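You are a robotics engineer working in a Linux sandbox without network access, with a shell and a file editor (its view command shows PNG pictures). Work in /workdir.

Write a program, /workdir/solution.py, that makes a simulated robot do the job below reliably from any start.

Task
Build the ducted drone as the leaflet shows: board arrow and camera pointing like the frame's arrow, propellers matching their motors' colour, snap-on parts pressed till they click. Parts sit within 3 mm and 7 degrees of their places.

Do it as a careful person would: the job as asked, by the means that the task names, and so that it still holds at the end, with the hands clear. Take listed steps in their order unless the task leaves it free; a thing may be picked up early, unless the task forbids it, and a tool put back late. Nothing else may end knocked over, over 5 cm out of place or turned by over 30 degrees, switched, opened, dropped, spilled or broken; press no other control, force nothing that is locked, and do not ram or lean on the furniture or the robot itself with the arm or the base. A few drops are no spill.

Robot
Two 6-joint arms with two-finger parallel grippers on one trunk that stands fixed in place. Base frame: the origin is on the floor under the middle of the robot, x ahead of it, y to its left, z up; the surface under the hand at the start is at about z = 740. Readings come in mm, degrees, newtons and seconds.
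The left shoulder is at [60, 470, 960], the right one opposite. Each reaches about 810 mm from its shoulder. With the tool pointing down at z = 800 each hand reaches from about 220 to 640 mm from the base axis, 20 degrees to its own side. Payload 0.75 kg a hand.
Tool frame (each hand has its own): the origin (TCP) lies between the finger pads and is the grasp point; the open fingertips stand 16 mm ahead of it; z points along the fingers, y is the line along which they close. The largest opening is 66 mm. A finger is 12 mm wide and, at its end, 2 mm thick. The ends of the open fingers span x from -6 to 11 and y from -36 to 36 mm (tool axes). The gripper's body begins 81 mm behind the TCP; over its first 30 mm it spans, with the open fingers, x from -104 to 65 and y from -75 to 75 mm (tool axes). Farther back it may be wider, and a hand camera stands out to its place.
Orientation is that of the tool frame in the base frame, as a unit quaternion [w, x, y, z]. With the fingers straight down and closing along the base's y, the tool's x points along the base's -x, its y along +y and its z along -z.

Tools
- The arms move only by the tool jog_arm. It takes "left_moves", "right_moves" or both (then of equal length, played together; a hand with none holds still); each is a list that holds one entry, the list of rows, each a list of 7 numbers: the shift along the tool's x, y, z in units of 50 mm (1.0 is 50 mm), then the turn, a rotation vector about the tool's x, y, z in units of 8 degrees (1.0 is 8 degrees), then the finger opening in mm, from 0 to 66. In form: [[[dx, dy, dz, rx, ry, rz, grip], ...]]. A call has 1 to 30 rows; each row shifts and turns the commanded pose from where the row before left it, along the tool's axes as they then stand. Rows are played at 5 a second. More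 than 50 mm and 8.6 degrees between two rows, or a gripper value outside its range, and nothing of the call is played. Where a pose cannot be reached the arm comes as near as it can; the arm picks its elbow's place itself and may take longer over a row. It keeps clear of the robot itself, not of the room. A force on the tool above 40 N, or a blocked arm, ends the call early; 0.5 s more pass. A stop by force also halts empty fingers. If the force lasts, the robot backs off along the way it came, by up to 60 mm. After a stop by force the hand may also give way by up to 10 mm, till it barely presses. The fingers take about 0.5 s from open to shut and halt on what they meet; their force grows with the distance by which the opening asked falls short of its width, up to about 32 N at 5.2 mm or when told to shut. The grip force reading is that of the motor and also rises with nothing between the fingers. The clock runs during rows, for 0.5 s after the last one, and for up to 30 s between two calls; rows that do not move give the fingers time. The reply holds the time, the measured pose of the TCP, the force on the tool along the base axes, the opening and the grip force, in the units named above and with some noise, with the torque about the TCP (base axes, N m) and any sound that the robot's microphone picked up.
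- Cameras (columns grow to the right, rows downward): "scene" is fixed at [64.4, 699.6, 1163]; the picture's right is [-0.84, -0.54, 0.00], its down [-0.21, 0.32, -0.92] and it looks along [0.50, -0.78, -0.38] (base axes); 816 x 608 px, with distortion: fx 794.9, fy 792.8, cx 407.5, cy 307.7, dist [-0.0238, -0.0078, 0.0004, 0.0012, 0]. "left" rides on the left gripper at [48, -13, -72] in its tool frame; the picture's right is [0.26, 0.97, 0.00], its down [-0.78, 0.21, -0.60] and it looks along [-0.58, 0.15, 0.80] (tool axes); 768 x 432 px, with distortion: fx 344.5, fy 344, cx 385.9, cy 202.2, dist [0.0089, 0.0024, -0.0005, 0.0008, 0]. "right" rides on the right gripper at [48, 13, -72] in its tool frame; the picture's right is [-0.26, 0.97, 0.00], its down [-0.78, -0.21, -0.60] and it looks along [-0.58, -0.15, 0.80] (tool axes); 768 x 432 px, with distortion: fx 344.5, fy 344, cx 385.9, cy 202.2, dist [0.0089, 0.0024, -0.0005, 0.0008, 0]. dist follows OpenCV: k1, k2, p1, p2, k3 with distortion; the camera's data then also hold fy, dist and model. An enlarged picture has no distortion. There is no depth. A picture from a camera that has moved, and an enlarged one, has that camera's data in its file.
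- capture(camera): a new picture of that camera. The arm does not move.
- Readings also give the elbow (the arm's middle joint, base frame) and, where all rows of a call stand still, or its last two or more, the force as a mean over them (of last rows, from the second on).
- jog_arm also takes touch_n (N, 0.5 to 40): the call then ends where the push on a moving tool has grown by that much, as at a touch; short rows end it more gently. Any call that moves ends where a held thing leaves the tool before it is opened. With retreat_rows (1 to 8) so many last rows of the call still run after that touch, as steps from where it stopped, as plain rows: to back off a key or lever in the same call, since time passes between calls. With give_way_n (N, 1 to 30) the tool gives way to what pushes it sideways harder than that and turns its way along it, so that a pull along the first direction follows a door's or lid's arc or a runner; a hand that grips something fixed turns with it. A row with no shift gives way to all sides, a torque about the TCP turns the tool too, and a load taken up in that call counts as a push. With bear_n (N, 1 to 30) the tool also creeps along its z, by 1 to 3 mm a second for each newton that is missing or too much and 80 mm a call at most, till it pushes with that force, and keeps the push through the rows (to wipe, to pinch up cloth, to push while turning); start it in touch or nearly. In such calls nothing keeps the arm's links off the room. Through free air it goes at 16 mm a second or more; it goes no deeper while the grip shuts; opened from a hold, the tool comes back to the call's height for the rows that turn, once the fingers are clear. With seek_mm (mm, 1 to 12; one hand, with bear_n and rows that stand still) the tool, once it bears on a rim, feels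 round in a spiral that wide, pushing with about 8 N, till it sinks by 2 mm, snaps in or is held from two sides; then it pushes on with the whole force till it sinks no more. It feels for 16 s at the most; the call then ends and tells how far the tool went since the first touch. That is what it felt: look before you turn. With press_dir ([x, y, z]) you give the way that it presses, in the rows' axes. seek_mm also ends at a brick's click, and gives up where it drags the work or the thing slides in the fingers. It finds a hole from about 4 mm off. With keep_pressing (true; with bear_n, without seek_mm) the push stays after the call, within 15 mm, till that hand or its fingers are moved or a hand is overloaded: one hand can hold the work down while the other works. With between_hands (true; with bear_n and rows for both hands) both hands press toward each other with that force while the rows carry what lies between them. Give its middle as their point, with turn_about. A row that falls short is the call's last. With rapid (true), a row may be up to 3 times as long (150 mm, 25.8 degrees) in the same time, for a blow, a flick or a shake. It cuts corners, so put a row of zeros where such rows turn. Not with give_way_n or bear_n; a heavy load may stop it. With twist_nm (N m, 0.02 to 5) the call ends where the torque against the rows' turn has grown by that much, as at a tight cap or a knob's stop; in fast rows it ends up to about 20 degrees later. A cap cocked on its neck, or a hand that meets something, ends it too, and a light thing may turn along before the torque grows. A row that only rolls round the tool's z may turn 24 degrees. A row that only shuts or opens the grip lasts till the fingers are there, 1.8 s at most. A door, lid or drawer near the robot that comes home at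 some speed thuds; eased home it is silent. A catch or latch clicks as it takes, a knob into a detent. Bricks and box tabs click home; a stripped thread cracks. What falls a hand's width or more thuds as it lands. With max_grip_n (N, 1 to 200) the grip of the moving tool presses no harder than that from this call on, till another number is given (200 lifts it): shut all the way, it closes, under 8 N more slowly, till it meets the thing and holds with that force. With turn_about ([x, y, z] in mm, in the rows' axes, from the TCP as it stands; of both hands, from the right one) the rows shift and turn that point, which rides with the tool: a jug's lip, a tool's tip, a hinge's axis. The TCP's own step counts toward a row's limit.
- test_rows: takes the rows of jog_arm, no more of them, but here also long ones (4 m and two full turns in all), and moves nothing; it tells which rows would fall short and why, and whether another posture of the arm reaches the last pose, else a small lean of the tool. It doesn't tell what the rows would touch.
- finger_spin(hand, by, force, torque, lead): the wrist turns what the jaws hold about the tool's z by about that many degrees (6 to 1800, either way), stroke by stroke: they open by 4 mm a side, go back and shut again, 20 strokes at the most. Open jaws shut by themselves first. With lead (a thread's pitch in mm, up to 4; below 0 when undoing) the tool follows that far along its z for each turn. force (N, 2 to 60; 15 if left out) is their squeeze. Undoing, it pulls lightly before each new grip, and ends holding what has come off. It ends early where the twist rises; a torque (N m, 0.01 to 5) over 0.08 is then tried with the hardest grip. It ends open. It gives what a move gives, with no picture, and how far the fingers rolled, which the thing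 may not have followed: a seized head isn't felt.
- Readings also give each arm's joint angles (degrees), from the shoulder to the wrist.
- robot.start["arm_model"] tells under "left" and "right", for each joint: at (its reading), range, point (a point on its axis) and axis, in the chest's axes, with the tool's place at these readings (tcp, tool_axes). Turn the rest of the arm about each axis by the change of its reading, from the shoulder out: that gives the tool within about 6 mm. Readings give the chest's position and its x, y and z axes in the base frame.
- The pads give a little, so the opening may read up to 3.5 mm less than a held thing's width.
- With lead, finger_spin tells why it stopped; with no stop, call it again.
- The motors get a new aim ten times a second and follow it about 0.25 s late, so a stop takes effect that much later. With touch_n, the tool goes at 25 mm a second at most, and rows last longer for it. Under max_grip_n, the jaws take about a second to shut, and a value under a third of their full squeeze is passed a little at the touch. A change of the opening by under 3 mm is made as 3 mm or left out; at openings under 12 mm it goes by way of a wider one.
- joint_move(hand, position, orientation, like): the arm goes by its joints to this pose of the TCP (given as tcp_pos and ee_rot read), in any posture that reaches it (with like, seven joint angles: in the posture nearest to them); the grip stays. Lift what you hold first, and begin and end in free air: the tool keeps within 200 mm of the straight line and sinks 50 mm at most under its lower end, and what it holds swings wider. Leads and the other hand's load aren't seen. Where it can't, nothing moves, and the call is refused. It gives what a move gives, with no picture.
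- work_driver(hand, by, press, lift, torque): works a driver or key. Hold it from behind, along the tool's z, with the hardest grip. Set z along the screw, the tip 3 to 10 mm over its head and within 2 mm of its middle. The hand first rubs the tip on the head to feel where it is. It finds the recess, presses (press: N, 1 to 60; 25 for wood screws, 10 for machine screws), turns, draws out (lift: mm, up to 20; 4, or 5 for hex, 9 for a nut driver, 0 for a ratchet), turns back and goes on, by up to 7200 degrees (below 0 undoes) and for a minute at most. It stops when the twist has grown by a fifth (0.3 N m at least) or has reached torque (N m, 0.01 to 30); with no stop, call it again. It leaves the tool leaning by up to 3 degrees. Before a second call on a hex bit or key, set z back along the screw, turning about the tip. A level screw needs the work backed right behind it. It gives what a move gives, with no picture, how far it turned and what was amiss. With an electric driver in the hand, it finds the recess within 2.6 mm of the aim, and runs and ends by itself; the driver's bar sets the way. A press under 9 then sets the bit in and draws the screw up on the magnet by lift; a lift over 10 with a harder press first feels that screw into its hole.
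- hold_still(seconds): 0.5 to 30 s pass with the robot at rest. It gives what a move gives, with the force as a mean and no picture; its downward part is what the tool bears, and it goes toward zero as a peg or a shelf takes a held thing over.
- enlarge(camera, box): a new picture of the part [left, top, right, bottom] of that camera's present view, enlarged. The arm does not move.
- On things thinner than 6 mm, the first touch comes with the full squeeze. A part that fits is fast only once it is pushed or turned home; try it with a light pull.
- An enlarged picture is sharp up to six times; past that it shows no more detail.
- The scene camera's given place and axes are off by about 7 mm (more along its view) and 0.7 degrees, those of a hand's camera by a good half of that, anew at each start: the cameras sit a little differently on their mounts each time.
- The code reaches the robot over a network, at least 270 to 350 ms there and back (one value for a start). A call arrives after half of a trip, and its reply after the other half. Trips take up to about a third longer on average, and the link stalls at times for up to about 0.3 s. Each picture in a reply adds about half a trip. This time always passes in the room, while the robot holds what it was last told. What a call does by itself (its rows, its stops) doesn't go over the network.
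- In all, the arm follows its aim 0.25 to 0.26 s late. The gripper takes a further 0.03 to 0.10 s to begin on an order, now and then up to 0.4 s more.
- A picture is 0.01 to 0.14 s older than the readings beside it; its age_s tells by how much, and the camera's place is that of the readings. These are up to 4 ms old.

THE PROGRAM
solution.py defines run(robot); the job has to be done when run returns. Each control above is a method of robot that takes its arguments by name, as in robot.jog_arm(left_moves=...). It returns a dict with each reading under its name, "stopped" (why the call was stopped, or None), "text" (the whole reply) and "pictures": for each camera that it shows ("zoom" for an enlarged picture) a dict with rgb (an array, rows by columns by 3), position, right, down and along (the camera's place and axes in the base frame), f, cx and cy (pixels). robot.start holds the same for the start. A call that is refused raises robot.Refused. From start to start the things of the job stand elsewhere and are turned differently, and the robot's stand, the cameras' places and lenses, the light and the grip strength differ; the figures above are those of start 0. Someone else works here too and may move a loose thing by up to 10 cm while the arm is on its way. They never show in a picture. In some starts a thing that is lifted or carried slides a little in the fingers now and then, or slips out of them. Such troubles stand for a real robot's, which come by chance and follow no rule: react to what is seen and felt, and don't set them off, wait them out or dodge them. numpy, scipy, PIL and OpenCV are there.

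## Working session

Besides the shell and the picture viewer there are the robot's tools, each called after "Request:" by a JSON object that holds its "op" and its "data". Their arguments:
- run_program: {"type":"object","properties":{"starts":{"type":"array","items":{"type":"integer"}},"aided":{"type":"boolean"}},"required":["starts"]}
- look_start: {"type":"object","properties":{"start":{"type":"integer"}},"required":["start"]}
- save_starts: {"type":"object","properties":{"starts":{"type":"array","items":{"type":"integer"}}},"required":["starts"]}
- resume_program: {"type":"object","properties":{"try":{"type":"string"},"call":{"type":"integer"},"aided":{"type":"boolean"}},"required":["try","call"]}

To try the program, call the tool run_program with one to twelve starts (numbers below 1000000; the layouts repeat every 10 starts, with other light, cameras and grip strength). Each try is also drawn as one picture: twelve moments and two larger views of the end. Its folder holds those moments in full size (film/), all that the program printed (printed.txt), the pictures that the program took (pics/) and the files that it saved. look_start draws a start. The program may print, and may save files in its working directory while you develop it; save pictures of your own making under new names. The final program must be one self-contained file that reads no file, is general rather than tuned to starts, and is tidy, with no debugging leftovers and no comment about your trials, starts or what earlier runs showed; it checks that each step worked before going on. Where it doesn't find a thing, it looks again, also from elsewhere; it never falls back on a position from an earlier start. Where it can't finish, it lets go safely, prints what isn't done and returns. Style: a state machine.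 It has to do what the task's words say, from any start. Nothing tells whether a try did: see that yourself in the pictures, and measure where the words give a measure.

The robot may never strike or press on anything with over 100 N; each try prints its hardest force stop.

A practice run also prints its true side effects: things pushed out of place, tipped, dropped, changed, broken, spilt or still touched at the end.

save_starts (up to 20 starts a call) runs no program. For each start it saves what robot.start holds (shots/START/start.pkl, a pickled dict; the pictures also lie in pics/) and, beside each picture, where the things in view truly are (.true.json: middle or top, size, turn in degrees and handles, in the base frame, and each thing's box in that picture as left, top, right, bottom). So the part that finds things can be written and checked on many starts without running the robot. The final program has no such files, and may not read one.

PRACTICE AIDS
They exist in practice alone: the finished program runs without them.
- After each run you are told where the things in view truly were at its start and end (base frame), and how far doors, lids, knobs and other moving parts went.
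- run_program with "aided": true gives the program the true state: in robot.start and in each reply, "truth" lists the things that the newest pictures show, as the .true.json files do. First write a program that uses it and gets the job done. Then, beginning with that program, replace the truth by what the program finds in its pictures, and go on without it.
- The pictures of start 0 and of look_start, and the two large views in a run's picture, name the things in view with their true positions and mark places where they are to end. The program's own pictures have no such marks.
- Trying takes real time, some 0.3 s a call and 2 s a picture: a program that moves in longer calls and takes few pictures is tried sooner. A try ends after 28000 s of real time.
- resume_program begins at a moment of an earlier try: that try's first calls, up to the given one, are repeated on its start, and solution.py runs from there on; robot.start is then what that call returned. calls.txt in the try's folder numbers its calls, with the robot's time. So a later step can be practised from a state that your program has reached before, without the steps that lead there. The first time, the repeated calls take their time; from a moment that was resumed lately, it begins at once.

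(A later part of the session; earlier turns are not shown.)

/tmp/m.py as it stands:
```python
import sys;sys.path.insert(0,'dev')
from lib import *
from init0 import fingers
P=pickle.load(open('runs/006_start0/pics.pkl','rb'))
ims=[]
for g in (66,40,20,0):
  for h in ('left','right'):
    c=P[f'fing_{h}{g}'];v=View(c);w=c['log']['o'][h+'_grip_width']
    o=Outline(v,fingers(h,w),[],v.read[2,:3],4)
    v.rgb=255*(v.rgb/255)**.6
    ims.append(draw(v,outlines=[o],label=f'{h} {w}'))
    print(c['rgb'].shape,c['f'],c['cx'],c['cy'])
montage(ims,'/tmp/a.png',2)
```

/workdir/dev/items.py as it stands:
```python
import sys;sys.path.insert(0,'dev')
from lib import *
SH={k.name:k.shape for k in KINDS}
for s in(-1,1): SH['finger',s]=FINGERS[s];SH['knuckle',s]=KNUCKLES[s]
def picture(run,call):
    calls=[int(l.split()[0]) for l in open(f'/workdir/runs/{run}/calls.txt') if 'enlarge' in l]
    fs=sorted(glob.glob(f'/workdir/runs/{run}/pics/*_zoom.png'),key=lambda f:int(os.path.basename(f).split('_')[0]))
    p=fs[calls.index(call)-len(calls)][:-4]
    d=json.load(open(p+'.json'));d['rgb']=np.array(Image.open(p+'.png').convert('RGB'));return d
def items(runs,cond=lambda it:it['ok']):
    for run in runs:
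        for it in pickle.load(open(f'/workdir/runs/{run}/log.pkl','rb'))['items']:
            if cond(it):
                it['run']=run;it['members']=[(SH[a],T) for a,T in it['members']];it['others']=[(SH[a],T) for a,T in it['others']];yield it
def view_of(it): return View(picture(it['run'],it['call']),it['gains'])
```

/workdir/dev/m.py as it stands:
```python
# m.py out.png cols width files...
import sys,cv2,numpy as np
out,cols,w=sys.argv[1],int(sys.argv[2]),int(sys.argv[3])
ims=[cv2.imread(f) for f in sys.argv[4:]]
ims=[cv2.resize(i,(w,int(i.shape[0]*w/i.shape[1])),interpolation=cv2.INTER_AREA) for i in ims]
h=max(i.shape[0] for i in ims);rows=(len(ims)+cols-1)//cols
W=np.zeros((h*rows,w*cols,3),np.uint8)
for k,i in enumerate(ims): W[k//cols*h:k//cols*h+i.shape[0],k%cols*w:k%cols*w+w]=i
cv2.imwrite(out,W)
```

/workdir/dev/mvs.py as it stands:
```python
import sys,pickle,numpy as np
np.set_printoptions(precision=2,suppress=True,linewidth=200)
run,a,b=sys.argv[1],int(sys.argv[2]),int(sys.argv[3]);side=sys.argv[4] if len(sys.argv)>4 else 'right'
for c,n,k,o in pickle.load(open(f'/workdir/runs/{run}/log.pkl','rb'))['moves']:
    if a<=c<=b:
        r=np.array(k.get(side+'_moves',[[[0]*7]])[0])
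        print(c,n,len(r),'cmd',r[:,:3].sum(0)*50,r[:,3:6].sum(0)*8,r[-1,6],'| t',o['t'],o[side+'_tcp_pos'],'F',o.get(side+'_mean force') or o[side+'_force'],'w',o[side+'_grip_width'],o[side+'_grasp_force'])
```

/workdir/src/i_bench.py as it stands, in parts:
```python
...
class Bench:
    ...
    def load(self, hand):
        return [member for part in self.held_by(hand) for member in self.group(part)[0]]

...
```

Request:
{"op": "run_program", "data": {"starts": [21,29,22,23,24,25]}}

```text
start 21: the program ran to its end; ended at 1987 s after 1333 calls; force stops 0; side effects: none; picture: runs/022_start21/film.png
truly, at the start (base frame, mm): ducted drone frame middle [569.0, -67.0, 756.0], turned -87.0 degrees; flight board middle [467.0, -438.0, 746.0], turned -65.0 degrees; propeller duct middle [441.0, 78.0, 753.0], turned -105.0 degrees; propeller duct middle [453.0, -256.0, 753.0], turned -80.0 degrees; propeller duct middle [599.0, -266.0, 753.0], turned -89.0 degrees; propeller duct middle [566.0, 97.0, 753.0], turned -68.0 degrees; push-on propeller middle [455.0, 263.0, 748.0], turned -86.0 degrees; push-on propeller middle [580.0, 255.0, 748.0], turned -115.0 degrees; push-on propeller middle [660.0, 179.0, 748.0], turned -108.0 degrees; push-on propeller middle [421.0, 207.0, 748.0], turned -87.0 degrees; camera canopy middle [583.0, -395.0, 754.0], turned -110.0 degrees; clip-in battery middle [502.0, -362.0, 749.0], turned 16.0 degrees; video antenna middle [722.0, 244.0, 762.0], turned -120.0 degrees; thumb nut middle [450.0, 337.0, 746.0], turned -90.0 degrees; spacer middle [450.0, 387.0, 752.0], turned -90.0 degrees; thumb nut middle [508.0, 337.0, 746.0], turned -90.0 degrees
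truly, at the end (base frame, mm): ducted drone frame middle [413.0, -174.0, 756.0], turned -51.0 degrees; propeller duct middle [491.0, -184.0, 760.0], turned -141.0 degrees; propeller duct middle [408.0, -253.0, 760.0], turned -50.0 degrees; propeller duct middle [334.0, -163.0, 760.0], turned -51.0 degrees; propeller duct middle [418.0, -95.0, 760.0], turned -141.0 degrees; push-on propeller middle [334.0, -163.0, 772.0], turned 129.0 degrees; push-on propeller middle [418.0, -95.0, 772.0], turned 130.0 degrees; push-on propeller middle [491.0, -184.0, 772.0], turned 129.0 degrees; push-on propeller middle [408.0, -253.0, 772.0], turned 130.0 degrees; camera canopy middle [412.0, -174.0, 762.0], turned -51.0 degrees; clip-in battery middle [413.0, -174.0, 780.0], turned 129.0 degrees; video antenna middle [451.0, -143.0, 770.0], turned 143.0 degrees; spacer middle [450.0, 387.0, 752.0], turned -90.0 degrees; thumb nut middle [450.0, 337.0, 746.0], turned -90.0 degrees; top plate middle [480.0, 475.0, 748.0], turned -95.0 degrees; spacer middle [508.0, 387.0, 752.0], turned -90.0 degrees
Setback: the arm was stopped: stopped in row 4 (right hand): the held thing left the tool; the commanded pose is now the measured one
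The drone is built.

start 29: the program ran to its end; ended at 2082 s after 1397 calls; force stops 0; side effects: none; picture: runs/022_start29/film.png
truly, at the start (base frame, mm): ducted drone frame middle [568.0, -104.0, 756.0], turned -106.0 degrees; flight board middle [365.0, -378.0, 746.0], turned -47.0 degrees; propeller duct middle [471.0, 88.0, 753.0], turned -68.0 degrees; propeller duct middle [407.0, -259.0, 753.0], turned -86.0 degrees; propeller duct middle [528.0, -268.0, 753.0], turned -51.0 degrees; propeller duct middle [602.0, 115.0, 753.0], turned -91.0 degrees; push-on propeller middle [368.0, 140.0, 748.0], turned -123.0 degrees; push-on propeller middle [549.0, 214.0, 748.0], turned -94.0 degrees; push-on propeller middle [605.0, 228.0, 748.0], turned -94.0 degrees; push-on propeller middle [466.0, 208.0, 748.0], turned -112.0 degrees; camera canopy middle [720.0, -379.0, 754.0], turned -77.0 degrees; clip-in battery middle [543.0, -429.0, 749.0], turned 13.0 degrees; video antenna middle [663.0, 228.0, 762.0], turned -118.0 degrees; thumb nut middle [450.0, 337.0, 746.0], turned -90.0 degrees; thumb nut middle [508.0, 337.0, 746.0], turned -90.0 degrees; spacer middle [450.0, 387.0, 752.0], turned -90.0 degrees
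truly, at the end (base frame, mm): ducted drone frame middle [407.0, -169.0, 756.0], turned -51.0 degrees; propeller duct middle [485.0, -180.0, 760.0], turned -140.0 degrees; propeller duct middle [328.0, -159.0, 760.0], turned -50.0 degrees; propeller duct middle [401.0, -249.0, 760.0], turned -50.0 degrees; propeller duct middle [412.0, -90.0, 760.0], turned -50.0 degrees; push-on propeller middle [328.0, -159.0, 772.0], turned 129.0 degrees; push-on propeller middle [412.0, -90.0, 772.0], turned 130.0 degrees; push-on propeller middle [485.0, -180.0, 772.0], turned 129.0 degrees; push-on propeller middle [401.0, -249.0, 772.0], turned 129.0 degrees; camera canopy middle [406.0, -170.0, 762.0], turned -51.0 degrees; clip-in battery middle [407.0, -169.0, 780.0], turned 130.0 degrees; video antenna middle [445.0, -139.0, 770.0], turned 114.0 degrees; spacer middle [450.0, 387.0, 752.0], turned -90.0 degrees; thumb nut middle [450.0, 337.0, 746.0], turned -90.0 degrees; top plate middle [480.0, 475.0, 748.0], turned -95.0 degrees; spacer middle [508.0, 387.0, 752.0], turned -90.0 degrees
Setback: the flight board was lost from sight
The drone is built.

start 22: the program ran to its end; ended at 2964 s after 2100 calls; force stops 0; side effects: none; picture: runs/022_start22/film.png
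truly, at the start (base frame, mm): ducted drone frame middle [555.0, -118.0, 756.0], turned -95.0 degrees; flight board middle [468.0, -388.0, 746.0], turned -72.0 degrees; propeller duct middle [367.0, 0.0, 753.0], turned -73.0 degrees; propeller duct middle [372.0, -217.0, 753.0], turned -120.0 degrees; propeller duct middle [634.0, -310.0, 753.0], turned -91.0 degrees; propeller duct middle [654.0, 93.0, 753.0], turned -80.0 degrees; push-on propeller middle [460.0, 124.0, 748.0], turned -79.0 degrees; push-on propeller middle [676.0, 214.0, 748.0], turned -81.0 degrees; push-on propeller middle [601.0, 208.0, 748.0], turned -79.0 degrees; push-on propeller middle [462.0, 218.0, 748.0], turned -67.0 degrees; camera canopy middle [631.0, -398.0, 754.0], turned -104.0 degrees; clip-in battery middle [530.0, -399.0, 749.0], turned -4.0 degrees; video antenna middle [570.0, 135.0, 762.0], turned -122.0 degrees; thumb nut middle [450.0, 337.0, 746.0], turned -90.0 degrees; thumb nut middle [508.0, 337.0, 746.0], turned -90.0 degrees; thumb nut middle [566.0, 337.0, 746.0], turned -90.0 degrees
truly, at the end (base frame, mm): ducted drone frame middle [555.0, -118.0, 756.0], turned -95.0 degrees; flight board middle [468.0, -388.0, 746.0], turned -72.0 degrees; propeller duct middle [367.0, 0.0, 753.0], turned -73.0 degrees; propeller duct middle [372.0, -217.0, 753.0], turned -120.0 degrees; propeller duct middle [634.0, -310.0, 753.0], turned -91.0 degrees; propeller duct middle [654.0, 93.0, 753.0], turned -80.0 degrees; push-on propeller middle [460.0, 124.0, 748.0], turned -79.0 degrees; push-on propeller middle [676.0, 214.0, 748.0], turned -81.0 degrees; push-on propeller middle [601.0, 208.0, 748.0], turned -79.0 degrees; push-on propeller middle [462.0, 218.0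, 748.0], turned -67.0 degrees; camera canopy middle [631.0, -398.0, 754.0], turned -104.0 degrees; clip-in battery middle [530.0, -399.0, 749.0], turned -4.0 degrees; video antenna middle [570.0, 135.0, 762.0], turned -122.0 degrees; spacer middle [450.0, 387.0, 752.0], turned -90.0 degrees; thumb nut middle [450.0, 337.0, 746.0], turned -90.0 degrees; top plate middle [480.0, 475.0, 748.0], turned -95.0 degrees
were not recognised
Setback: the fingers were not recognised
Setback: the fingers were not recognised
Setback: the fingers were not recognised
Setback: the fingers were not recognised
Setback: the fingers were not recognised
Setback: the fingers were not recognised
Setback: the fingers were not recognised
Setback: the fingers were not recognised
Setback: the fingers were not recognised
Setback: the fingers were not recognised
Setback: the fingers were not recognised
Setback: the fingers were not recognised
Setback: the fingers were not recognised
Setback: the fingers were not recognised
Setback: the fingers were not recognised
Setback: the fingers were not recognised
Setback: the fingers were not recognised
Setback: the fingers were not recognised
Setback: the fingers were not recognised
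Setback: the fingers were not recognised
Setback: the fingers were not recognised
Setback: the fingers were not recognised
Setback: the fingers were not recognised
Setback: the fingers were not recognised
Setback: the fingers were not recognised
Setback: the fingers were not recognised
Setback: the fingers were not recognised
Setback: the fingers were not recognised
Setback: the fingers were not recognised
Setback: the fingers were not recognised
Setback: the fingers were not recognised
Setback: the fingers were not recognised
Setback: the fingers were not recognised
Setback: the fingers were not recognised
Setback: the fingers were not recognised
Setback: the fingers were not recognised
Setback: the fingers were not recognised
Setback: the fingers were not recognised
Setback: the fingers were not recognised
Setback: the fingers were not recognised
Setback: the fingers were not recognised
Setback: the fingers were not recognised
Setback: the fingers were not recognised
Setback: the fingers were not recognised
Setback: the fingers were not recognised
Setback: the fingers were not recognised
Setback: the fingers were not recognised
Setback: the fingers were not recognised
Setback: the fingers were not recognised
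Setback: the fingers were not recognised
Setback: the fingers were not recognised
Setback: the fingers were not recognised
Setback: the fingers were not recognised
Setback: the fingers were not recognised
Setback: the fingers were not recognised
Setback: the fingers were not recognised
Setback: the fingers were not recognised
Not done: flight board, canopy, duct, duct, duct, duct, green propeller, orange propeller, orange propeller, green propeller, battery, antenna

start 23: the program ran to its end; ended at 5111 s after 1464 calls; force stops 0; side effects: duct pack is still touched; picture: runs/022_start23/film.png
truly, at the start (base frame, mm): ducted drone frame middle [566.0, -56.0, 756.0], turned -108.0 degrees; flight board middle [449.0, -356.0, 746.0], turned -84.0 degrees; propeller duct middle [393.0, 67.0, 753.0], turned -92.0 degrees; propeller duct middle [394.0, -173.0, 753.0], turned -57.0 degrees; propeller duct middle [592.0, -249.0, 753.0], turned -116.0 degrees; propeller duct middle [630.0, 99.0, 753.0], turned -86.0 degrees; push-on propeller middle [452.0, 166.0, 748.0], turned -107.0 degrees; push-on propeller middle [579.0, 246.0, 748.0], turned -106.0 degrees; push-on propeller middle [644.0, 218.0, 748.0], turned -102.0 degrees; push-on propeller middle [530.0, 141.0, 748.0], turned -76.0 degrees; camera canopy middle [614.0, -356.0, 754.0], turned -102.0 degrees; clip-in battery middle [527.0, -423.0, 749.0], turned -10.0 degrees; video antenna middle [712.0, 208.0, 762.0], turned -76.0 degrees; thumb nut middle [450.0, 337.0, 746.0], turned -90.0 degrees; thumb nut middle [508.0, 337.0, 746.0], turned -90.0 degrees; spacer middle [450.0, 387.0, 752.0], turned -90.0 degrees
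truly, at the end (base frame, mm): ducted drone frame middle [329.0, -401.0, 874.0], turned -76.0 degrees; propeller duct middle [395.0, -444.0, 879.0], turned -166.0 degrees; propeller duct middle [291.0, -471.0, 877.0], turned -76.0 degrees; propeller duct middle [262.0, -358.0, 877.0], turned -165.0 degrees; propeller duct middle [367.0, -331.0, 879.0], turned -166.0 degrees; push-on propeller middle [262.0, -358.0, 889.0], turned 104.0 degrees; push-on propeller middle [291.0, -471.0, 889.0], turned 105.0 degrees; push-on propeller middle [395.0, -444.0, 891.0], turned 104.0 degrees; push-on propeller middle [366.0, -331.0, 891.0], turned 105.0 degrees; camera canopy middle [328.0, -401.0, 879.0], turned -76.0 degrees; clip-in battery middle [328.0, -401.0, 898.0], turned -76.0 degrees; video antenna middle [712.0, 208.0, 762.0], turned -76.0 degrees; spacer middle [450.0, 387.0, 752.0], turned -90.0 degrees; thumb nut middle [450.0, 337.0, 746.0], turned -90.0 degrees; spacer middle [508.0, 387.0, 752.0], turned -90.0 degrees; top plate middle [480.0, 475.0, 748.0], turned -95.0 degrees
Setback: the frame is not where it was
Not found: frame
Not found: frame
Not done: battery, antenna

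start 24: the program ran to its end; ended at 2105 s after 1346 calls; force stops 0; side effects: none; picture: runs/022_start24/film.png
truly, at the start (base frame, mm): ducted drone frame middle [531.0, -91.0, 756.0], turned -72.0 degrees; flight board middle [461.0, -423.0, 746.0], turned -55.0 degrees; propeller duct middle [477.0, 100.0, 753.0], turned -82.0 degrees; propeller duct middle [462.0, -289.0, 753.0], turned -76.0 degrees; propeller duct middle [652.0, -268.0, 753.0], turned -99.0 degrees; propeller duct middle [649.0, 67.0, 753.0], turned -80.0 degrees; push-on propeller middle [353.0, 142.0, 748.0], turned -113.0 degrees; push-on propeller middle [456.0, 228.0, 748.0], turned -74.0 degrees; push-on propeller middle [649.0, 202.0, 748.0], turned -79.0 degrees; push-on propeller middle [553.0, 250.0, 748.0], turned -71.0 degrees; camera canopy middle [632.0, -401.0, 754.0], turned -84.0 degrees; clip-in battery middle [520.0, -418.0, 749.0], turned 7.0 degrees; video antenna middle [553.0, 145.0, 762.0], turned -69.0 degrees; thumb nut middle [450.0, 337.0, 746.0], turned -90.0 degrees; thumb nut middle [508.0, 337.0, 746.0], turned -90.0 degrees; spacer middle [450.0, 387.0, 752.0], turned -90.0 degrees
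truly, at the end (base frame, mm): ducted drone frame middle [417.0, -170.0, 756.0], turned -49.0 degrees; propeller duct middle [338.0, -161.0, 760.0], turned -140.0 degrees; propeller duct middle [414.0, -249.0, 760.0], turned -50.0 degrees; propeller duct middle [496.0, -178.0, 760.0], turned -50.0 degrees; propeller duct middle [420.0, -90.0, 760.0], turned -140.0 degrees; push-on propeller middle [338.0, -161.0, 772.0], turned 130.0 degrees; push-on propeller middle [414.0, -249.0, 772.0], turned 131.0 degrees; push-on propeller middle [496.0, -178.0, 772.0], turned 130.0 degrees; push-on propeller middle [420.0, -90.0, 772.0], turned 131.0 degrees; camera canopy middle [417.0, -170.0, 762.0], turned -49.0 degrees; clip-in battery middle [417.0, -170.0, 780.0], turned 131.0 degrees; video antenna middle [454.0, -138.0, 770.0], turned -65.0 degrees; spacer middle [450.0, 387.0, 752.0], turned -90.0 degrees; thumb nut middle [450.0, 337.0, 746.0], turned -90.0 degrees; top plate middle [480.0, 475.0, 748.0], turned -95.0 degrees; spacer middle [508.0, 387.0, 752.0], turned -90.0 degrees
The drone is built.

start 25: the program ran to its end; ended at 2074 s after 1382 calls; force stops 0; side effects: none; picture: runs/022_start25/film.png
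truly, at the start (base frame, mm): ducted drone frame middle [561.0, -122.0, 756.0], turned -91.0 degrees; flight board middle [324.0, -356.0, 746.0], turned -79.0 degrees; propeller duct middle [398.0, 54.0, 753.0], turned -67.0 degrees; propeller duct middle [402.0, -255.0, 753.0], turned -68.0 degrees; propeller duct middle [578.0, -258.0, 753.0], turned -92.0 degrees; propeller duct middle [520.0, 81.0, 753.0], turned -76.0 degrees; push-on propeller middle [322.0, 196.0, 748.0], turned -50.0 degrees; push-on propeller middle [607.0, 242.0, 748.0], turned -98.0 degrees; push-on propeller middle [612.0, 90.0, 748.0], turned -101.0 degrees; push-on propeller middle [479.0, 225.0, 748.0], turned -109.0 degrees; camera canopy middle [610.0, -416.0, 754.0], turned -89.0 degrees; clip-in battery middle [547.0, -366.0, 749.0], turned 6.0 degrees; video antenna middle [662.0, 257.0, 762.0], turned -63.0 degrees; thumb nut middle [450.0, 337.0, 746.0], turned -90.0 degrees; thumb nut middle [508.0, 337.0, 746.0], turned -90.0 degrees; spacer middle [450.0, 387.0, 752.0], turned -90.0 degrees
truly, at the end (base frame, mm): ducted drone frame middle [419.0, -171.0, 756.0], turned -50.0 degrees; propeller duct middle [497.0, -181.0, 760.0], turned -141.0 degrees; propeller duct middle [340.0, -161.0, 760.0], turned -50.0 degrees; propeller duct middle [414.0, -250.0, 760.0], turned -50.0 degrees; propeller duct middle [423.0, -92.0, 760.0], turned -140.0 degrees; push-on propeller middle [340.0, -161.0, 772.0], turned 130.0 degrees; push-on propeller middle [423.0, -92.0, 772.0], turned 131.0 degrees; push-on propeller middle [497.0, -181.0, 772.0], turned 129.0 degrees; push-on propeller middle [414.0, -250.0, 772.0], turned 131.0 degrees; camera canopy middle [418.0, -172.0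, 762.0], turned -50.0 degrees; clip-in battery middle [419.0, -171.0, 780.0], turned -50.0 degrees; video antenna middle [456.0, -140.0, 770.0], turned -80.0 degrees; spacer middle [450.0, 387.0, 752.0], turned -90.0 degrees; thumb nut middle [450.0, 337.0, 746.0], turned -90.0 degrees; top plate middle [480.0, 475.0, 748.0], turned -95.0 degrees; spacer middle [508.0, 387.0, 752.0], turned -90.0 degrees
The drone is built.
```

```bash
cd /workdir; for s in 21 29 23 24 25; do grep CAL\  runs/022_start$s/log.txt | cut -c1-200; done; grep "CAL " runs/022_start22/log.txt | head -7 | cut -c1-200; n=$(grep -n "frame is not where" runs/022_start23/log.txt | head -1 | cut -d: -f1); sed -n "$((n-42)),$((n+6))p" runs/022_start23/log.txt | cut -c1-250
```

```text
  CAL left True 0.80/0.75/85.8 0.80/0.75/85.8 0.80/0.75/85.8 0.80/0.75/85.8 0.80/0.75/85.8 0.80/0.75/85.8 0.80/0.75/85.8 [-2.14  3.28  0.9  -0.31  0.4  -0.3 ]
  CAL right True 0.86/0.89/88.5 0.86/0.89/88.5 0.86/0.89/88.5 0.86/0.89/88.5 0.86/0.90/88.5 0.86/0.90/88.5 0.86/0.89/88.5 [-0.07 -0.94 -1.64  0.31  0.04 -0.12]
  CAL left True 0.76/0.16/88.1 0.76/0.16/88.1 0.77/0.15/88.2 0.78/0.15/88.1 0.77/0.16/88.1 0.77/0.16/88.1 0.82/0.74/95.5 [ 1.36 -2.7  -7.43 -0.05  0.15 -0.03]
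  CAL right True 0.86/0.91/86.7 0.86/0.91/86.8 0.86/0.91/86.7 0.86/0.91/86.8 0.86/0.91/86.8 0.86/0.91/86.8 0.86/0.91/86.8 [ 1.11  0.06  1.66  0.21 -0.11  0.11]
  CAL left True 0.80/0.76/91.2 0.80/0.76/91.2 0.80/0.76/91.2 0.81/0.75/91.2 0.80/0.75/91.2 0.81/0.76/91.2 0.80/0.75/91.2 [ 8.42  2.19  1.69 -0.13  0.01 -0.02]
  CAL right True 0.86/0.89/89.7 0.86/0.89/89.7 0.86/0.89/89.7 0.86/0.89/89.7 0.86/0.89/89.7 0.86/0.89/89.7 0.86/0.89/89.7 [ 3.92 -4.46 -0.8   0.24  0.32 -0.4 ]
  CAL left True 0.85/0.73/92.7 0.85/0.73/92.7 0.85/0.73/92.7 0.85/0.73/92.7 0.85/0.73/92.7 0.85/0.73/92.7 0.85/0.73/92.7 [ 0.62 -3.84 -3.96 -0.07 -0.14  0.34]
  CAL right True 0.87/0.82/89.7 0.87/0.81/89.7 0.87/0.81/89.7 0.87/0.82/89.7 0.87/0.82/89.7 0.87/0.82/89.7 0.87/0.82/89.7 [ 1.03 -4.55 -3.06 -0.16 -0.08 -0.11]
  CAL left True 0.82/0.81/88.6 0.82/0.81/88.6 0.82/0.81/88.6 0.82/0.81/88.6 0.82/0.81/88.6 0.82/0.81/88.6 0.82/0.81/88.6 [ 1.4   2.8  -0.6  -0.13  0.13  0.2 ]
  CAL right True 0.85/0.82/89.5 0.85/0.82/89.5 0.85/0.82/89.5 0.85/0.82/89.5 0.85/0.82/89.5 0.84/0.82/89.5 0.84/0.82/89.5 [ 0.83 -0.92 -2.5  -0.18 -0.01 -0.02]
  CAL left False 0.77/0.19/89.4 0.76/0.19/89.4 0.76/0.19/89.4 0.76/0.19/89.4 0.76/0.19/89.4 0.76/0.19/89.4 0.76/0.19/89.4 [0. 0. 0. 0. 0. 0.]
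  CAL left False 0.77/0.12/89.3 0.76/0.12/89.3 0.76/0.12/89.3 0.76/0.12/89.3 0.76/0.12/89.3 0.76/0.12/89.3 0.76/0.12/89.3 [0. 0. 0. 0. 0. 0.]
  CAL left False 0.68/0.12/89.5 0.69/0.12/89.5 0.69/0.12/89.5 0.69/0.12/89.5 0.68/0.11/89.5 0.68/0.12/89.5 0.68/0.12/89.5 [0. 0. 0. 0. 0. 0.]
  CAL left False 0.78/0.15/89.6 0.77/0.14/89.6 0.78/0.14/89.6 0.78/0.15/89.6 0.78/0.14/89.6 0.77/0.14/89.6 0.78/0.14/89.6 [0. 0. 0. 0. 0. 0.]
  CAL left False 0.76/0.11/89.4 0.76/0.11/89.4 0.76/0.12/89.4 0.76/0.11/89.4 0.76/0.11/89.4 0.76/0.11/89.4 0.76/0.12/89.4 [0. 0. 0. 0. 0. 0.]
  CAL left False 0.70/0.11/89.5 0.69/0.11/89.5 0.70/0.11/89.5 0.69/0.11/89.5 0.69/0.11/89.5 0.69/0.11/89.5 0.70/0.11/89.5 [0. 0. 0. 0. 0. 0.]
  CAL left False 0.77/0.13/89.8 0.78/0.13/89.8 0.78/0.13/89.8 0.78/0.13/89.8 0.78/0.13/89.8 0.78/0.13/89.7 0.78/0.13/89.8 [0. 0. 0. 0. 0. 0.]
CARRY c1145 t=1661.2 cpu=63 
  [181 c1149 r battery hand ok 0.57] n=656 span=0.0 step [-0.32 -0.34 -0.11] [-1.33  0.55 -0.17] sd [0.17 0.15 0.17] m=0 held [ 0.45 -0.05  0.12  0.66  1.27  0.17]
ALIGN c1149 t=1670.8 cpu=64 
  [182 c1150 r frame table ok 0.62] n=3434 span=0.0 step [0.03 0.22 0.13] [ 0.04 -0.06 -0.01] sd [0.07 0.05 0.13] m=0
   glide to 18.0 c1151: 24.5(1.0,0.6) 24.4(0.2,0.6) 24.1(-0.3,0.6) 22.2(-0.2,0.5) 21.7(-0.2,0.6) 19.7(-0.3,0.4) 17.4(-0.6,0.1) ang [-0.06  0.09  0.22]
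  [183 c1158 r battery hand FAIL 0.55] n=657 span=0.0 step [-0.22 -0.22  0.34] [-0.37  0.19 -0.12] sd [0.16 0.13 0.17] m=1 held [ 0.47 -0.05  0.12  0.66  1.27  0.17]
  [184 c1159 r battery hand ok 0.52/0.35/0.34] n=540 span=8 step [-0.02 -0.15  0.04] [-0.28 -0.07 -0.1 ] sd [0.21 0.17 0.2 ] m=0 held [ 0.59 -0.14  0.07  0.92  1.4   0.26]
  [185 c1160 r frame table ok 0.64] n=3053 span=0.0 step [-0.05 -0.05  0.21] [ 0.02 -0.03 -0.01] sd [0.07 0.05 0.12] m=0
   glide to 7.0 c1160: 17.0(-0.1,-0.1) 15.5(0.0,0.1) 13.0(-0.3,-0.2) 11.7(0.4,0.4) 9.7(0.6,0.1) 7.8(0.1,-0.3) 6.6(0.0,-0.3) ang [0.23 0.16 0.32]
   glide to -3.0 c1166: 6.6(0.0,-0.3) 3.9(0.1,0.1) 2.5(0.1,0.4) 1.6(0.1,0.4) 1.4(0.1,0.4) 1.3(-0.1,0.5) 1.2(-0.3,0.5) ang [0.24 0.17 0.22]
PRESS c1172 t=1698.8 cpu=65 
  !c1173 None ['heard: snap']
   bear c1173 moved [ 0.08 -0.06 -1.  ] F [-6.02  0.02 18.51] 17.8 ['snap']
CHECK c1177 t=1708.0 cpu=65 
  [186 c1178 r frame table ok 0.65] n=4135 span=0.0 step [3.78 1.36 0.15] [ 0.09 -0.05  0.07] sd [0.07 0.06 0.15] m=7
  [187 c1179 r battery on FAIL 0.22] n=664 span=0.0 step [-2.15  0.18  0.75] [-0.17 -0.11  0.13] sd [0.17 0.18 0.26] m=2
  [188 c1180 r battery on ok 0.64/0.34/0.49] n=445 span=19.044193881063677 step [-4.87 -2.43 -1.49] [-3.28  2.06  0.39] sd [0.37 0.4  0.35] m=1
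   seated battery True [   1.94    0.43    2.46    5.57    2.23 -179.73]
CHOOSE c1180 t=1708.0 cpu=66 
APPROACH c1180 t=1708.0 cpu=66 right battery at [ 422.27 -166.66] roll -0 lean 4 cost 0.0 q [41. 39. 83. -1. 62.  1.] -> seat TUMBLED 4 w 18.5 slack 4.5
  [189 c1183 r battery table ok 0.66/0.66/0.29] n=415 span=21.71198605980235 step [ 0.49  1.11 -1.69] [ 1.42 -1.    9.53] sd [0.56 0.36 0.53] m=2
GRASP c1183 t=1715.1 cpu=66 
   glide to 26.0 c1184: 29.9(0.7,0.2) 29.5(0.2,0.2) 28.6(-0.3,0.2) 27.6(-0.4,0.0) 27.1(-1.0,-0.1) 25.3(-0.8,-0.1) ang [-0.28 -0.26  0.01]
  [190 c1190 r battery table ok 0.60] n=767 span=0.0 step [ 0.66 -0.07 -0.58] [-0.37 -0.82  0.1 ] sd [0.13 0.11 0.25] m=2
   glide to 12.0 c1190: 25.8(0.1,-0.8) 24.0(0.5,-0.1) 23.7(0.0,0.3) 21.8(-0.4,0.0) 19.5(-0.2,-0.1) 18.1(0.3,-0.1) 15.6(0.1,-0.3) 13.7(0.2,-0.1) 11.2(-0.1,-0.2) ang [-0.67 -0.98  0.12]
   glide to 0.0 c1198: 11.2(-0.1,-0.2) 9.4(0.4,0.1) 8.0(-0.5,0.1) 5.8(-0.3,0.2) 3.2(0.5,-0.1) 1.5(0.4,-0.0) 0.4(-0.1,-0.1) ang [-0.66 -0.97  0.14]
PRESS c1205 t=1743.9 cpu=67 
   bear c1206 moved [0. 0. 0.] F [-4.55  0.53 10.34] 17.8 []
   bear c1207 moved [ 0.08 -0.06  0.  ] F [ 0.56  0.66 14.82] 17.8 []
   bear c1208 moved [0. 0. 0.] F [-6.85 -0.07 17.9 ] 17.8 []
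   bear c1209 moved [-0.06 -0.08  0.  ] F [ 2.76  0.2  22.04] 17.8 []
   bear c1210 moved [ 0.06  0.08 -0.1 ] F [ 2.89  0.18 26.53] 17.8 []
   bear c1211 moved [ 0.08 -0.06 -0.2 ] F [ 2.8   0.12 30.33] 17.8 []
   bear c1212 moved [ 0.   0.  -0.1] F [-2.11 -0.   33.05] 17.8 []
  [191 c1214 r battery hand FAIL 0.51] n=662 span=0.0 step [0.18 0.26 1.22] [-0.37 -0.03 -0.16] sd [0.2  0.15 0.19] m=1 held [0. 0. 0. 0. 0. 0.]
  [192 c1215 r battery hand ok 0.52/0.36/0.24] n=569 span=8 step [0.14 0.39 1.09] [ 0.03  0.24 -0.17] sd [0.27 0.19 0.23] m=0 held [-0.35  0.19 -1.05 -0.18  0.16  0.16]
CARRY c1215 t=1757.9 cpu=67 
  [193 c1219 r battery hand FAIL 0.49] n=659 span=0.0 step [-0.11 -0.06  0.21] [-0.08  0.09 -0.06] sd [0.21 0.14 0.19] m=0 held [-0.35  0.19 -1.05 -0.18  0.16  0.16]
  [194 c1220 r battery hand ok 0.50/0.32/0.35] n=565 span=8 step [-0.02  0.04  0.03] [ 0.11  0.04 -0.03] sd [0.28 0.19 0.23] m=0 held [-0.36  0.23 -1.08 -0.29  0.12  0.19]
ALIGN c1220 t=1765.4 cpu=67 
  [195 c1221 r frame table FAIL 0.03] n=3411 span=0.0 step [ 0.04  0.18 -0.09] [-0.01 -0.01  0.01] sd [0.16 0.12 0.34] m=0
  [196 c1222 r frame table FAIL 0.08/0.06/0.08] n=3066 span=16.881295723317056 step [6.88 8.05 0.37] [ 0.   -0.01  0.55] sd [0.16 0.12 0.32] m=2
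Setback: the frame is not where it was
RECOVER c1222 t=1765.4 cpu=70 
  [197 c1223 r battery hand FAIL 0.48] n=660 span=0.0 step [-0.07 -0.05  0.13] [-0.05  0.05 -0.04] sd [0.2  0.13 0.18] m=0 held [-0.36  0.23 -1.08 -0.29  0.12  0.19]
  [198 c1224 r battery hand ok 0.48/0.31/0.32] n=566 span=8 step [ 0.02  0.07 -0.1 ] [ 0.12  0.02 -0.  ] sd [0.28 0.18 0.23] m=0 held [-0.43  0.27 -0.97 -0.4   0.06  0.19]
SURVEY c1225 t=1772.5 cpu=70 
SURVEY c1227 t=1775.2 cpu=70 
  HUNT [199 c1230 suspect frame 0.08/13 0.07/1 0.06/19 0.06/18 0.06/16] at [ 384. -135.  770.] lean 13 cpu 257
```

```bash
cd /workdir; cat > /tmp/t4.py <<'E'
exec(open('/workdir/dev/items.py').read())
d=picture('022_start22',5) if 0 else None
E
head -8 runs/022_start22/calls.txt; ls runs/022_start22/pics | head -14 | tr '\n' ' '; python3 dev/m.py /tmp/a.png 2 768 runs/022_start23/v186.jpg runs/022_start23/v187.jpg runs/022_start23/v188.jpg runs/022_start23/v189.jpg runs/022_start22/pics/003_zoom.png runs/022_start22/pics/005_zoom.png; du -sh runs; df -h /workdir | tail -1
```

```text
1 1.8 s joint_move
2 3.6 s jog_arm
3 3.9 s enlarge
4 6.3 s jog_arm
5 6.6 s enlarge
6 8.4 s joint_move
7 10.4 s jog_arm
8 10.7 s enlarge
000_left.json 000_left.png 000_right.json 000_right.png 000_scene.json 000_scene.png 003_zoom.json 003_zoom.png 006_zoom.json 006_zoom.png 009_zoom.json 009_zoom.png 012_zoom.json 012_zoom.png 5.3G	runs
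/dev/vda        252G  7.1G   75G   9% /[ WARN:0@0.036] global loadsave.cpp:275 findDecoder imread_('runs/022_start22/pics/005_zoom.png'): can't open/read file: check file path/integrity
Traceback (most recent call last):
  File "/workdir/dev/m.py", line 5, in <module>
    ims=[cv2.resize(i,(w,int(i.shape[0]*w/i.shape[1])),interpolation=cv2.INTER_AREA) for i in ims]
                             ^^^^^^^
AttributeError: 'NoneType' object has no attribute 'shape'
```

View /tmp/a.png

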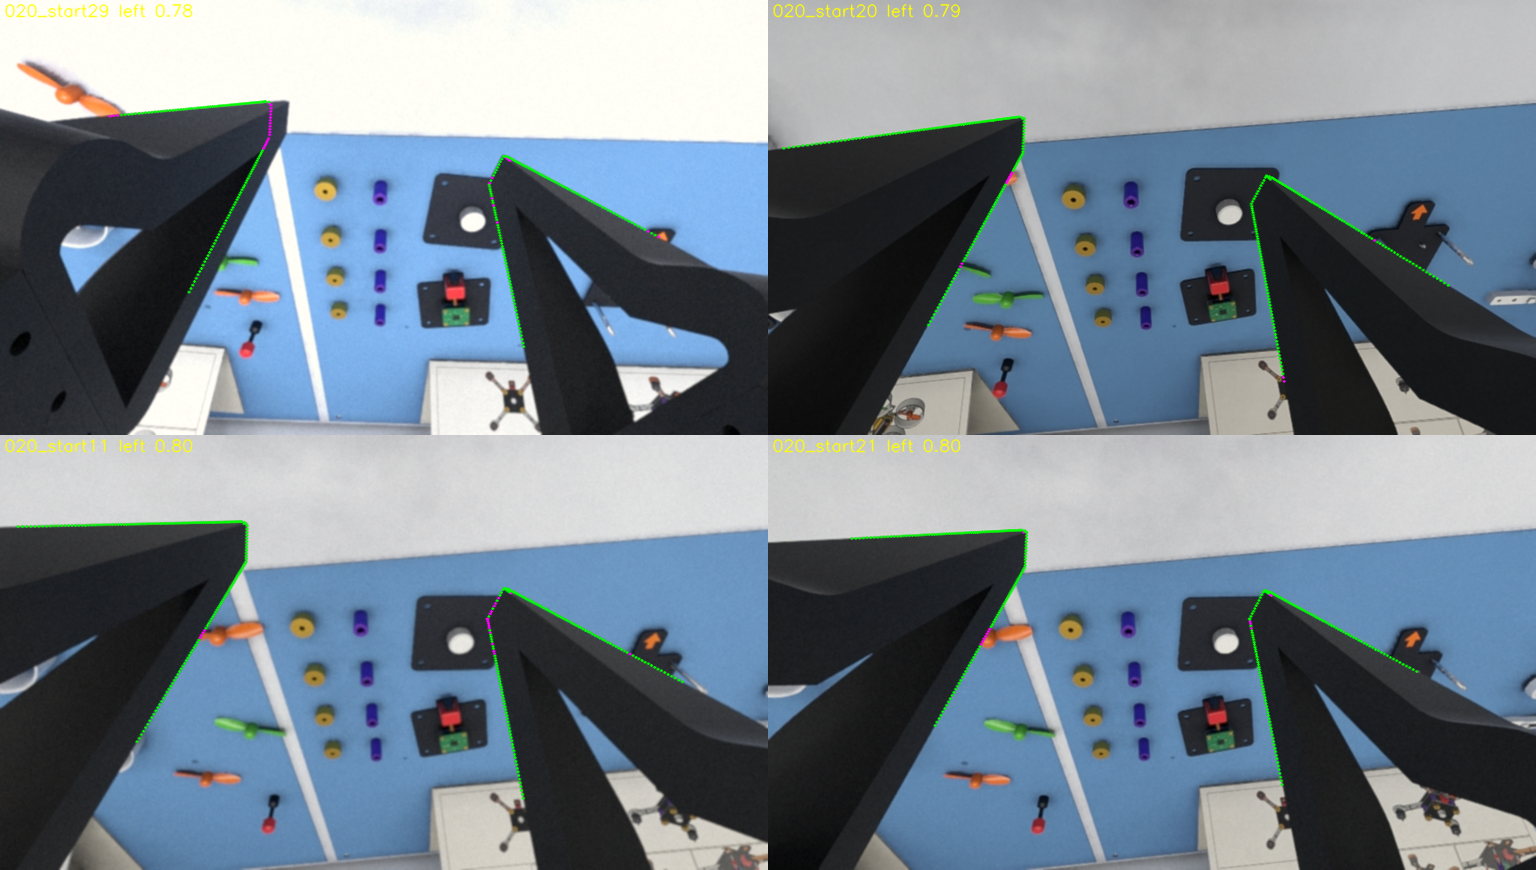

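```bash
cd /workdir; python3 dev/m.py /tmp/b.png 2 768 runs/022_start23/v186.jpg runs/022_start23/v187.jpg runs/022_start23/v188.jpg runs/022_start23/v189.jpg runs/022_start22/pics/003_zoom.png runs/022_start22/pics/006_zoom.png; python3 dev/mvs.py 022_start23 1171 1178 right | cut -c1-200
```

```text
1171 jog_arm 2 cmd [ 0.03 -0.01  2.  ] [0. 0. 0.] 0.0 | t 1697.6 [421.8, -167.8, 796.2] F [-4.8, -4.5, 13.5] w 17.8 33.3
1172 jog_arm 2 cmd [ 0.03 -0.01  2.  ] [0. 0. 0.] 0.0 | t 1698.8 [422.0, -167.7, 796.1] F [-1.5, -1.8, 18.0] w 17.8 32.9
1173 jog_arm 4 cmd [ 2.86 -0.22  4.31] [ 0.05  0.64 -0.  ] 0.0 | t 1700.5 [422.1, -167.7, 795.1] F [-4.63, -3.84, 18.51] w 17.8 33.3
1174 jog_arm 6 cmd [-11.22  -1.46 -21.49] [-0.09 -2.04  0.17] 0.0 | t 1702.4 [425.1, -166.7, 798.8] F [-8.41, -6.6, -1.18] w 17.8 32.7
1175 jog_arm 4 cmd [0. 0. 0.] [0. 0. 0.] 30.5 | t 1704.2 [425.4, -166.5, 799.0] F [-3.42, -2.53, -1.21] w 30.8 0.0
1176 jog_arm 6 cmd [ -4.73  -1.32 -50.49] [ 0.01 -0.65 -0.  ] 30.5 | t 1706.3 [427.8, -168.0, 840.5] F [0.6, 0.6, -7.1] w 30.8 0.1
1177 jog_arm 4 cmd [0. 0. 0.] [0. 0. 0.] 66.0 | t 1708.0 [428.7, -168.6, 841.4] F [1.87, 1.49, -7.53] w 65.8 0.0
```

View /tmp/b.png

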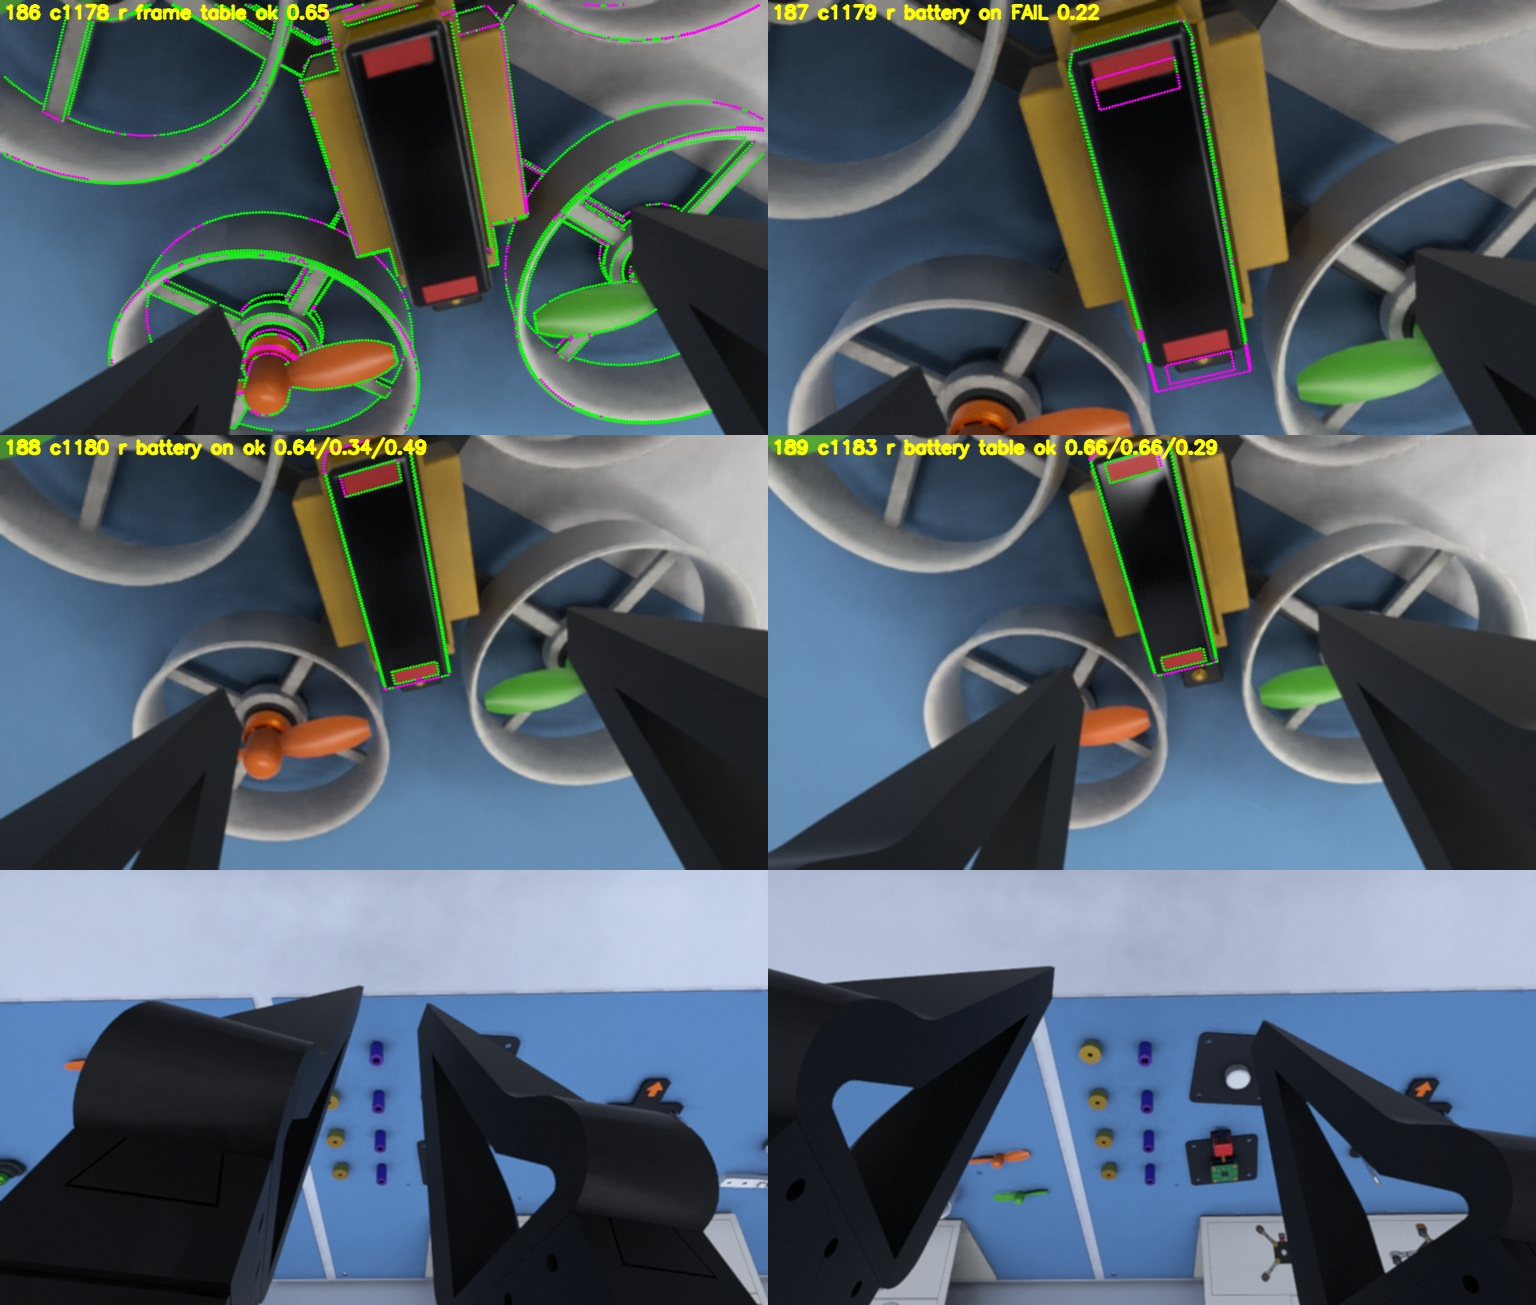

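```bash
cd /workdir; cat > /tmp/t5.py <<'E'
import pickle,glob,re,numpy as np
np.set_printoptions(precision=1,suppress=True,linewidth=200)
for run in ['022_start21','022_start29','022_start23','022_start24','022_start25','020_start20','020_start26','020_start10','020_start11']:
    mv={m[0]:m for m in pickle.load(open(f'/workdir/runs/{run}/log.pkl','rb'))['moves']};out=[];out2=[]
    for l in open(f'/workdir/runs/{run}/log.txt'):
        if l.startswith('CHECK'):
            c=int(l.split()[1][1:]);ks=sorted(k for k in mv if k<=c)[-5:]
            p=[np.array(mv[k][3]['right_tcp_pos']) for k in ks]
            d=p[1]-p[0];e=p[2]-p[1];out.append(f'{np.hypot(*d[:2]):.0f}/{d[2]:.1f}');out2.append(f'{np.hypot(*e[:2]):.0f}/{e[2]:.1f}')
    print(run,' '.join(out));print('   open    ',' '.join(out2))
E
python3 /tmp/t5.py; grep -h seated runs/022_start2[145]/log.txt | cut -c1-100
```

```text
022_start21 0/0.2 0/0.2 0/0.2 1/0.3 0/0.1 0/0.2 0/0.1 0/0.2 0/0.3 0/0.1 0/0.1 1/1.6
   open     0/0.3 1/0.0 1/0.1 0/0.1 0/0.0 0/-0.2 0/0.3 0/0.2 0/0.2 0/-0.2 0/0.1 1/-0.4
022_start29 0/0.2 0/0.2 0/0.2 0/0.2 0/0.4 0/0.3 1/0.0 0/-0.1 1/0.0 1/0.0 1/-0.1 2/0.0
   open     2/0.0 1/0.0 3/-0.1 2/-0.2 2/0.0 2/0.0 2/-3.1 2/-4.1 2/-3.3 1/-4.0 2/-5.8 0/-4.1
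022_start23 0/0.1 1/1.0 1/0.3 1/0.9 1/1.1 1/0.9 2/1.6 2/1.2 2/2.2 3/3.3 3/3.7
   open     0/0.2 1/1.4 0/0.2 0/0.2 0/0.4 1/0.6 1/0.3 1/1.0 1/0.6 1/1.3 0/0.2
022_start24 1/0.7 1/1.0 1/0.7 2/1.1 1/2.8 2/2.4 1/0.5 2/1.2 2/2.6 1/2.7 0/1.0 1/1.3
   open     1/0.3 1/0.2 0/0.3 1/0.2 1/-0.6 0/0.4 2/1.0 1/0.4 2/2.2 0/0.4 1/1.2 2/2.0
022_start25 0/0.2 0/0.4 0/0.4 0/0.3 0/0.4 0/0.3 0/0.2 0/0.2 1/0.4 1/0.2 0/0.0 2/0.3
   open     1/0.2 1/0.1 1/-0.2 2/-0.4 4/-0.1 2/0.1 0/-5.1 1/-5.4 3/-2.4 2/-4.6 2/-5.8 1/-5.0
020_start20 0/0.1 0/0.2 0/0.2 0/0.2 0/0.4 0/0.2 0/0.1 0/0.2 0/0.2 0/0.1 0/0.0 1/-0.6
   open     1/0.2 1/-0.2 1/0.1 1/0.3 1/0.0 1/0.0 2/-0.1 4/-0.3 2/-0.3 0/0.0 1/-0.1 1/-1.7
020_start26 0/0.2 0/0.3 0/0.2 0/0.1 0/0.3 0/0.4 0/0.2 0/0.1 0/0.2 0/0.2 0/0.2 0/0.1
   open     0/0.1 1/0.0 1/0.2 1/0.0 1/-1.2 0/0.0 2/-0.8 2/-0.6 1/-0.8 0/0.0 2/-0.1 1/0.0
020_start10 3/1.2 1/0.8 1/0.9 3/1.8 3/2.7 2/1.1 1/0.3 0/0.3 5/1.2 3/0.1 1/0.0 1/0.4
   open     0/0.5 1/0.2 1/0.2 2/0.0 1/-0.1 1/0.3 3/0.5 4/0.4 1/-0.3 2/0.2 3/-0.7 3/-0.9
020_start11 2/1.8 0/0.4 1/0.6 1/1.4 2/1.5 3/2.1 3/1.5 1/0.8 2/1.1 2/1.6 2/1.3 3/1.6
   open     0/0.2 0/0.1 0/0.0 1/0.0 0/-0.2 0/0.0 1/0.0 0/0.0 1/-0.2 0/0.5 0/0.0 1/-0.3
   seated flight board False [-0.6   0.48 -0.31 -0.15  0.07 -0.02]
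   seated canopy True [-0.34  0.11 -0.36  0.12  0.28  0.03]
   seated duct True [  -0.29    0.01   -0.7    -0.24   -0.   -179.7 ]
   seated duct True [  -0.21   -0.02   -0.56   -0.25   -0.8  -179.88]
   seated duct True [ -0.17  -0.1   -0.34   0.12  -0.15 179.98]
   seated duct True [ -0.15   0.06  -0.3    0.03   0.42 179.91]
   seated green propeller True [-0.08  0.26 -0.66  0.18  0.23  0.2 ]
   seated orange propeller True [-0.05  0.07  0.01 -0.03  0.05 -0.29]
   seated orange propeller True [-0.02 -0.05  0.28 -0.21  0.2   0.12]
   seated green propeller True [  -0.04    0.03    0.11   -0.28   -0.1  -179.7 ]
   seated battery True [ 0.6   0.18  0.55  0.79 -1.6  -0.02]
   seated antenna True [ -0.61   0.11  -0.81   0.77   0.2  119.03]
   seated flight board False [-0.46  0.25 -0.3   0.04  0.03 -0.01]
   seated canopy True [-0.37  0.16 -0.53  0.34  0.31 -0.03]
   seated duct True [ -0.54   0.01  -0.82   0.17  -0.21 179.37]
   seated duct True [-0.34  0.22 -0.6  -0.11  0.38 89.27]
   seated duct True [  0.11  -0.06   0.63   0.06   0.02 -90.65]
   seated duct True [ 0.09  0.05  0.05 -0.13  0.16 89.39]
   seated green propeller True [-0.1  -0.02  0.2   0.38  0.32  0.04]
   seated orange propeller True [ -0.26   0.06   0.3    0.41   0.46 179.34]
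   seated orange propeller True [-0.19 -0.37  1.41 -0.59  0.33 -0.61]
   seated green propeller True [-0.09 -0.34  1.01 -0.3   0.06 -0.44]
   seated battery True [ 1.44  0.04  1.84  0.64 -3.62 -0.53]
   seated antenna True [ -0.35   0.05  -0.53   0.68   0.   163.69]
   seated flight board False [-0.5   0.23 -0.06 -0.05  0.12  0.09]
   seated canopy True [-0.31  0.15 -0.31  0.19  0.32  0.07]
   seated duct True [  0.01  -0.     0.04  -0.14   0.09 -89.52]
   seated duct True [   0.07   -0.01   -0.21   -0.29   -0.66 -179.79]
   seated duct True [-0.05 -0.05 -0.05  0.08  0.03 90.04]
   seated duct True [-0.21  0.02 -0.25 -0.12  0.38 90.26]
   seated green propeller True [   0.02    0.07    0.12   -0.34    0.28 -179.27]
   seated orange propeller True [-0.04 -0.16  0.29 -0.21  0.25  0.23]
   seated orange propeller True [ -0.13  -0.04   0.45   0.23   0.56 179.56]
   seated green propeller True [  -0.16   -0.09    0.25   -0.54    0.1  -179.44]
   seated battery True [   0.26    0.06    0.06    1.66    0.74 -179.49]
   seated antenna True [ -0.86   0.03  -1.28   0.71   0.27 120.16]
```

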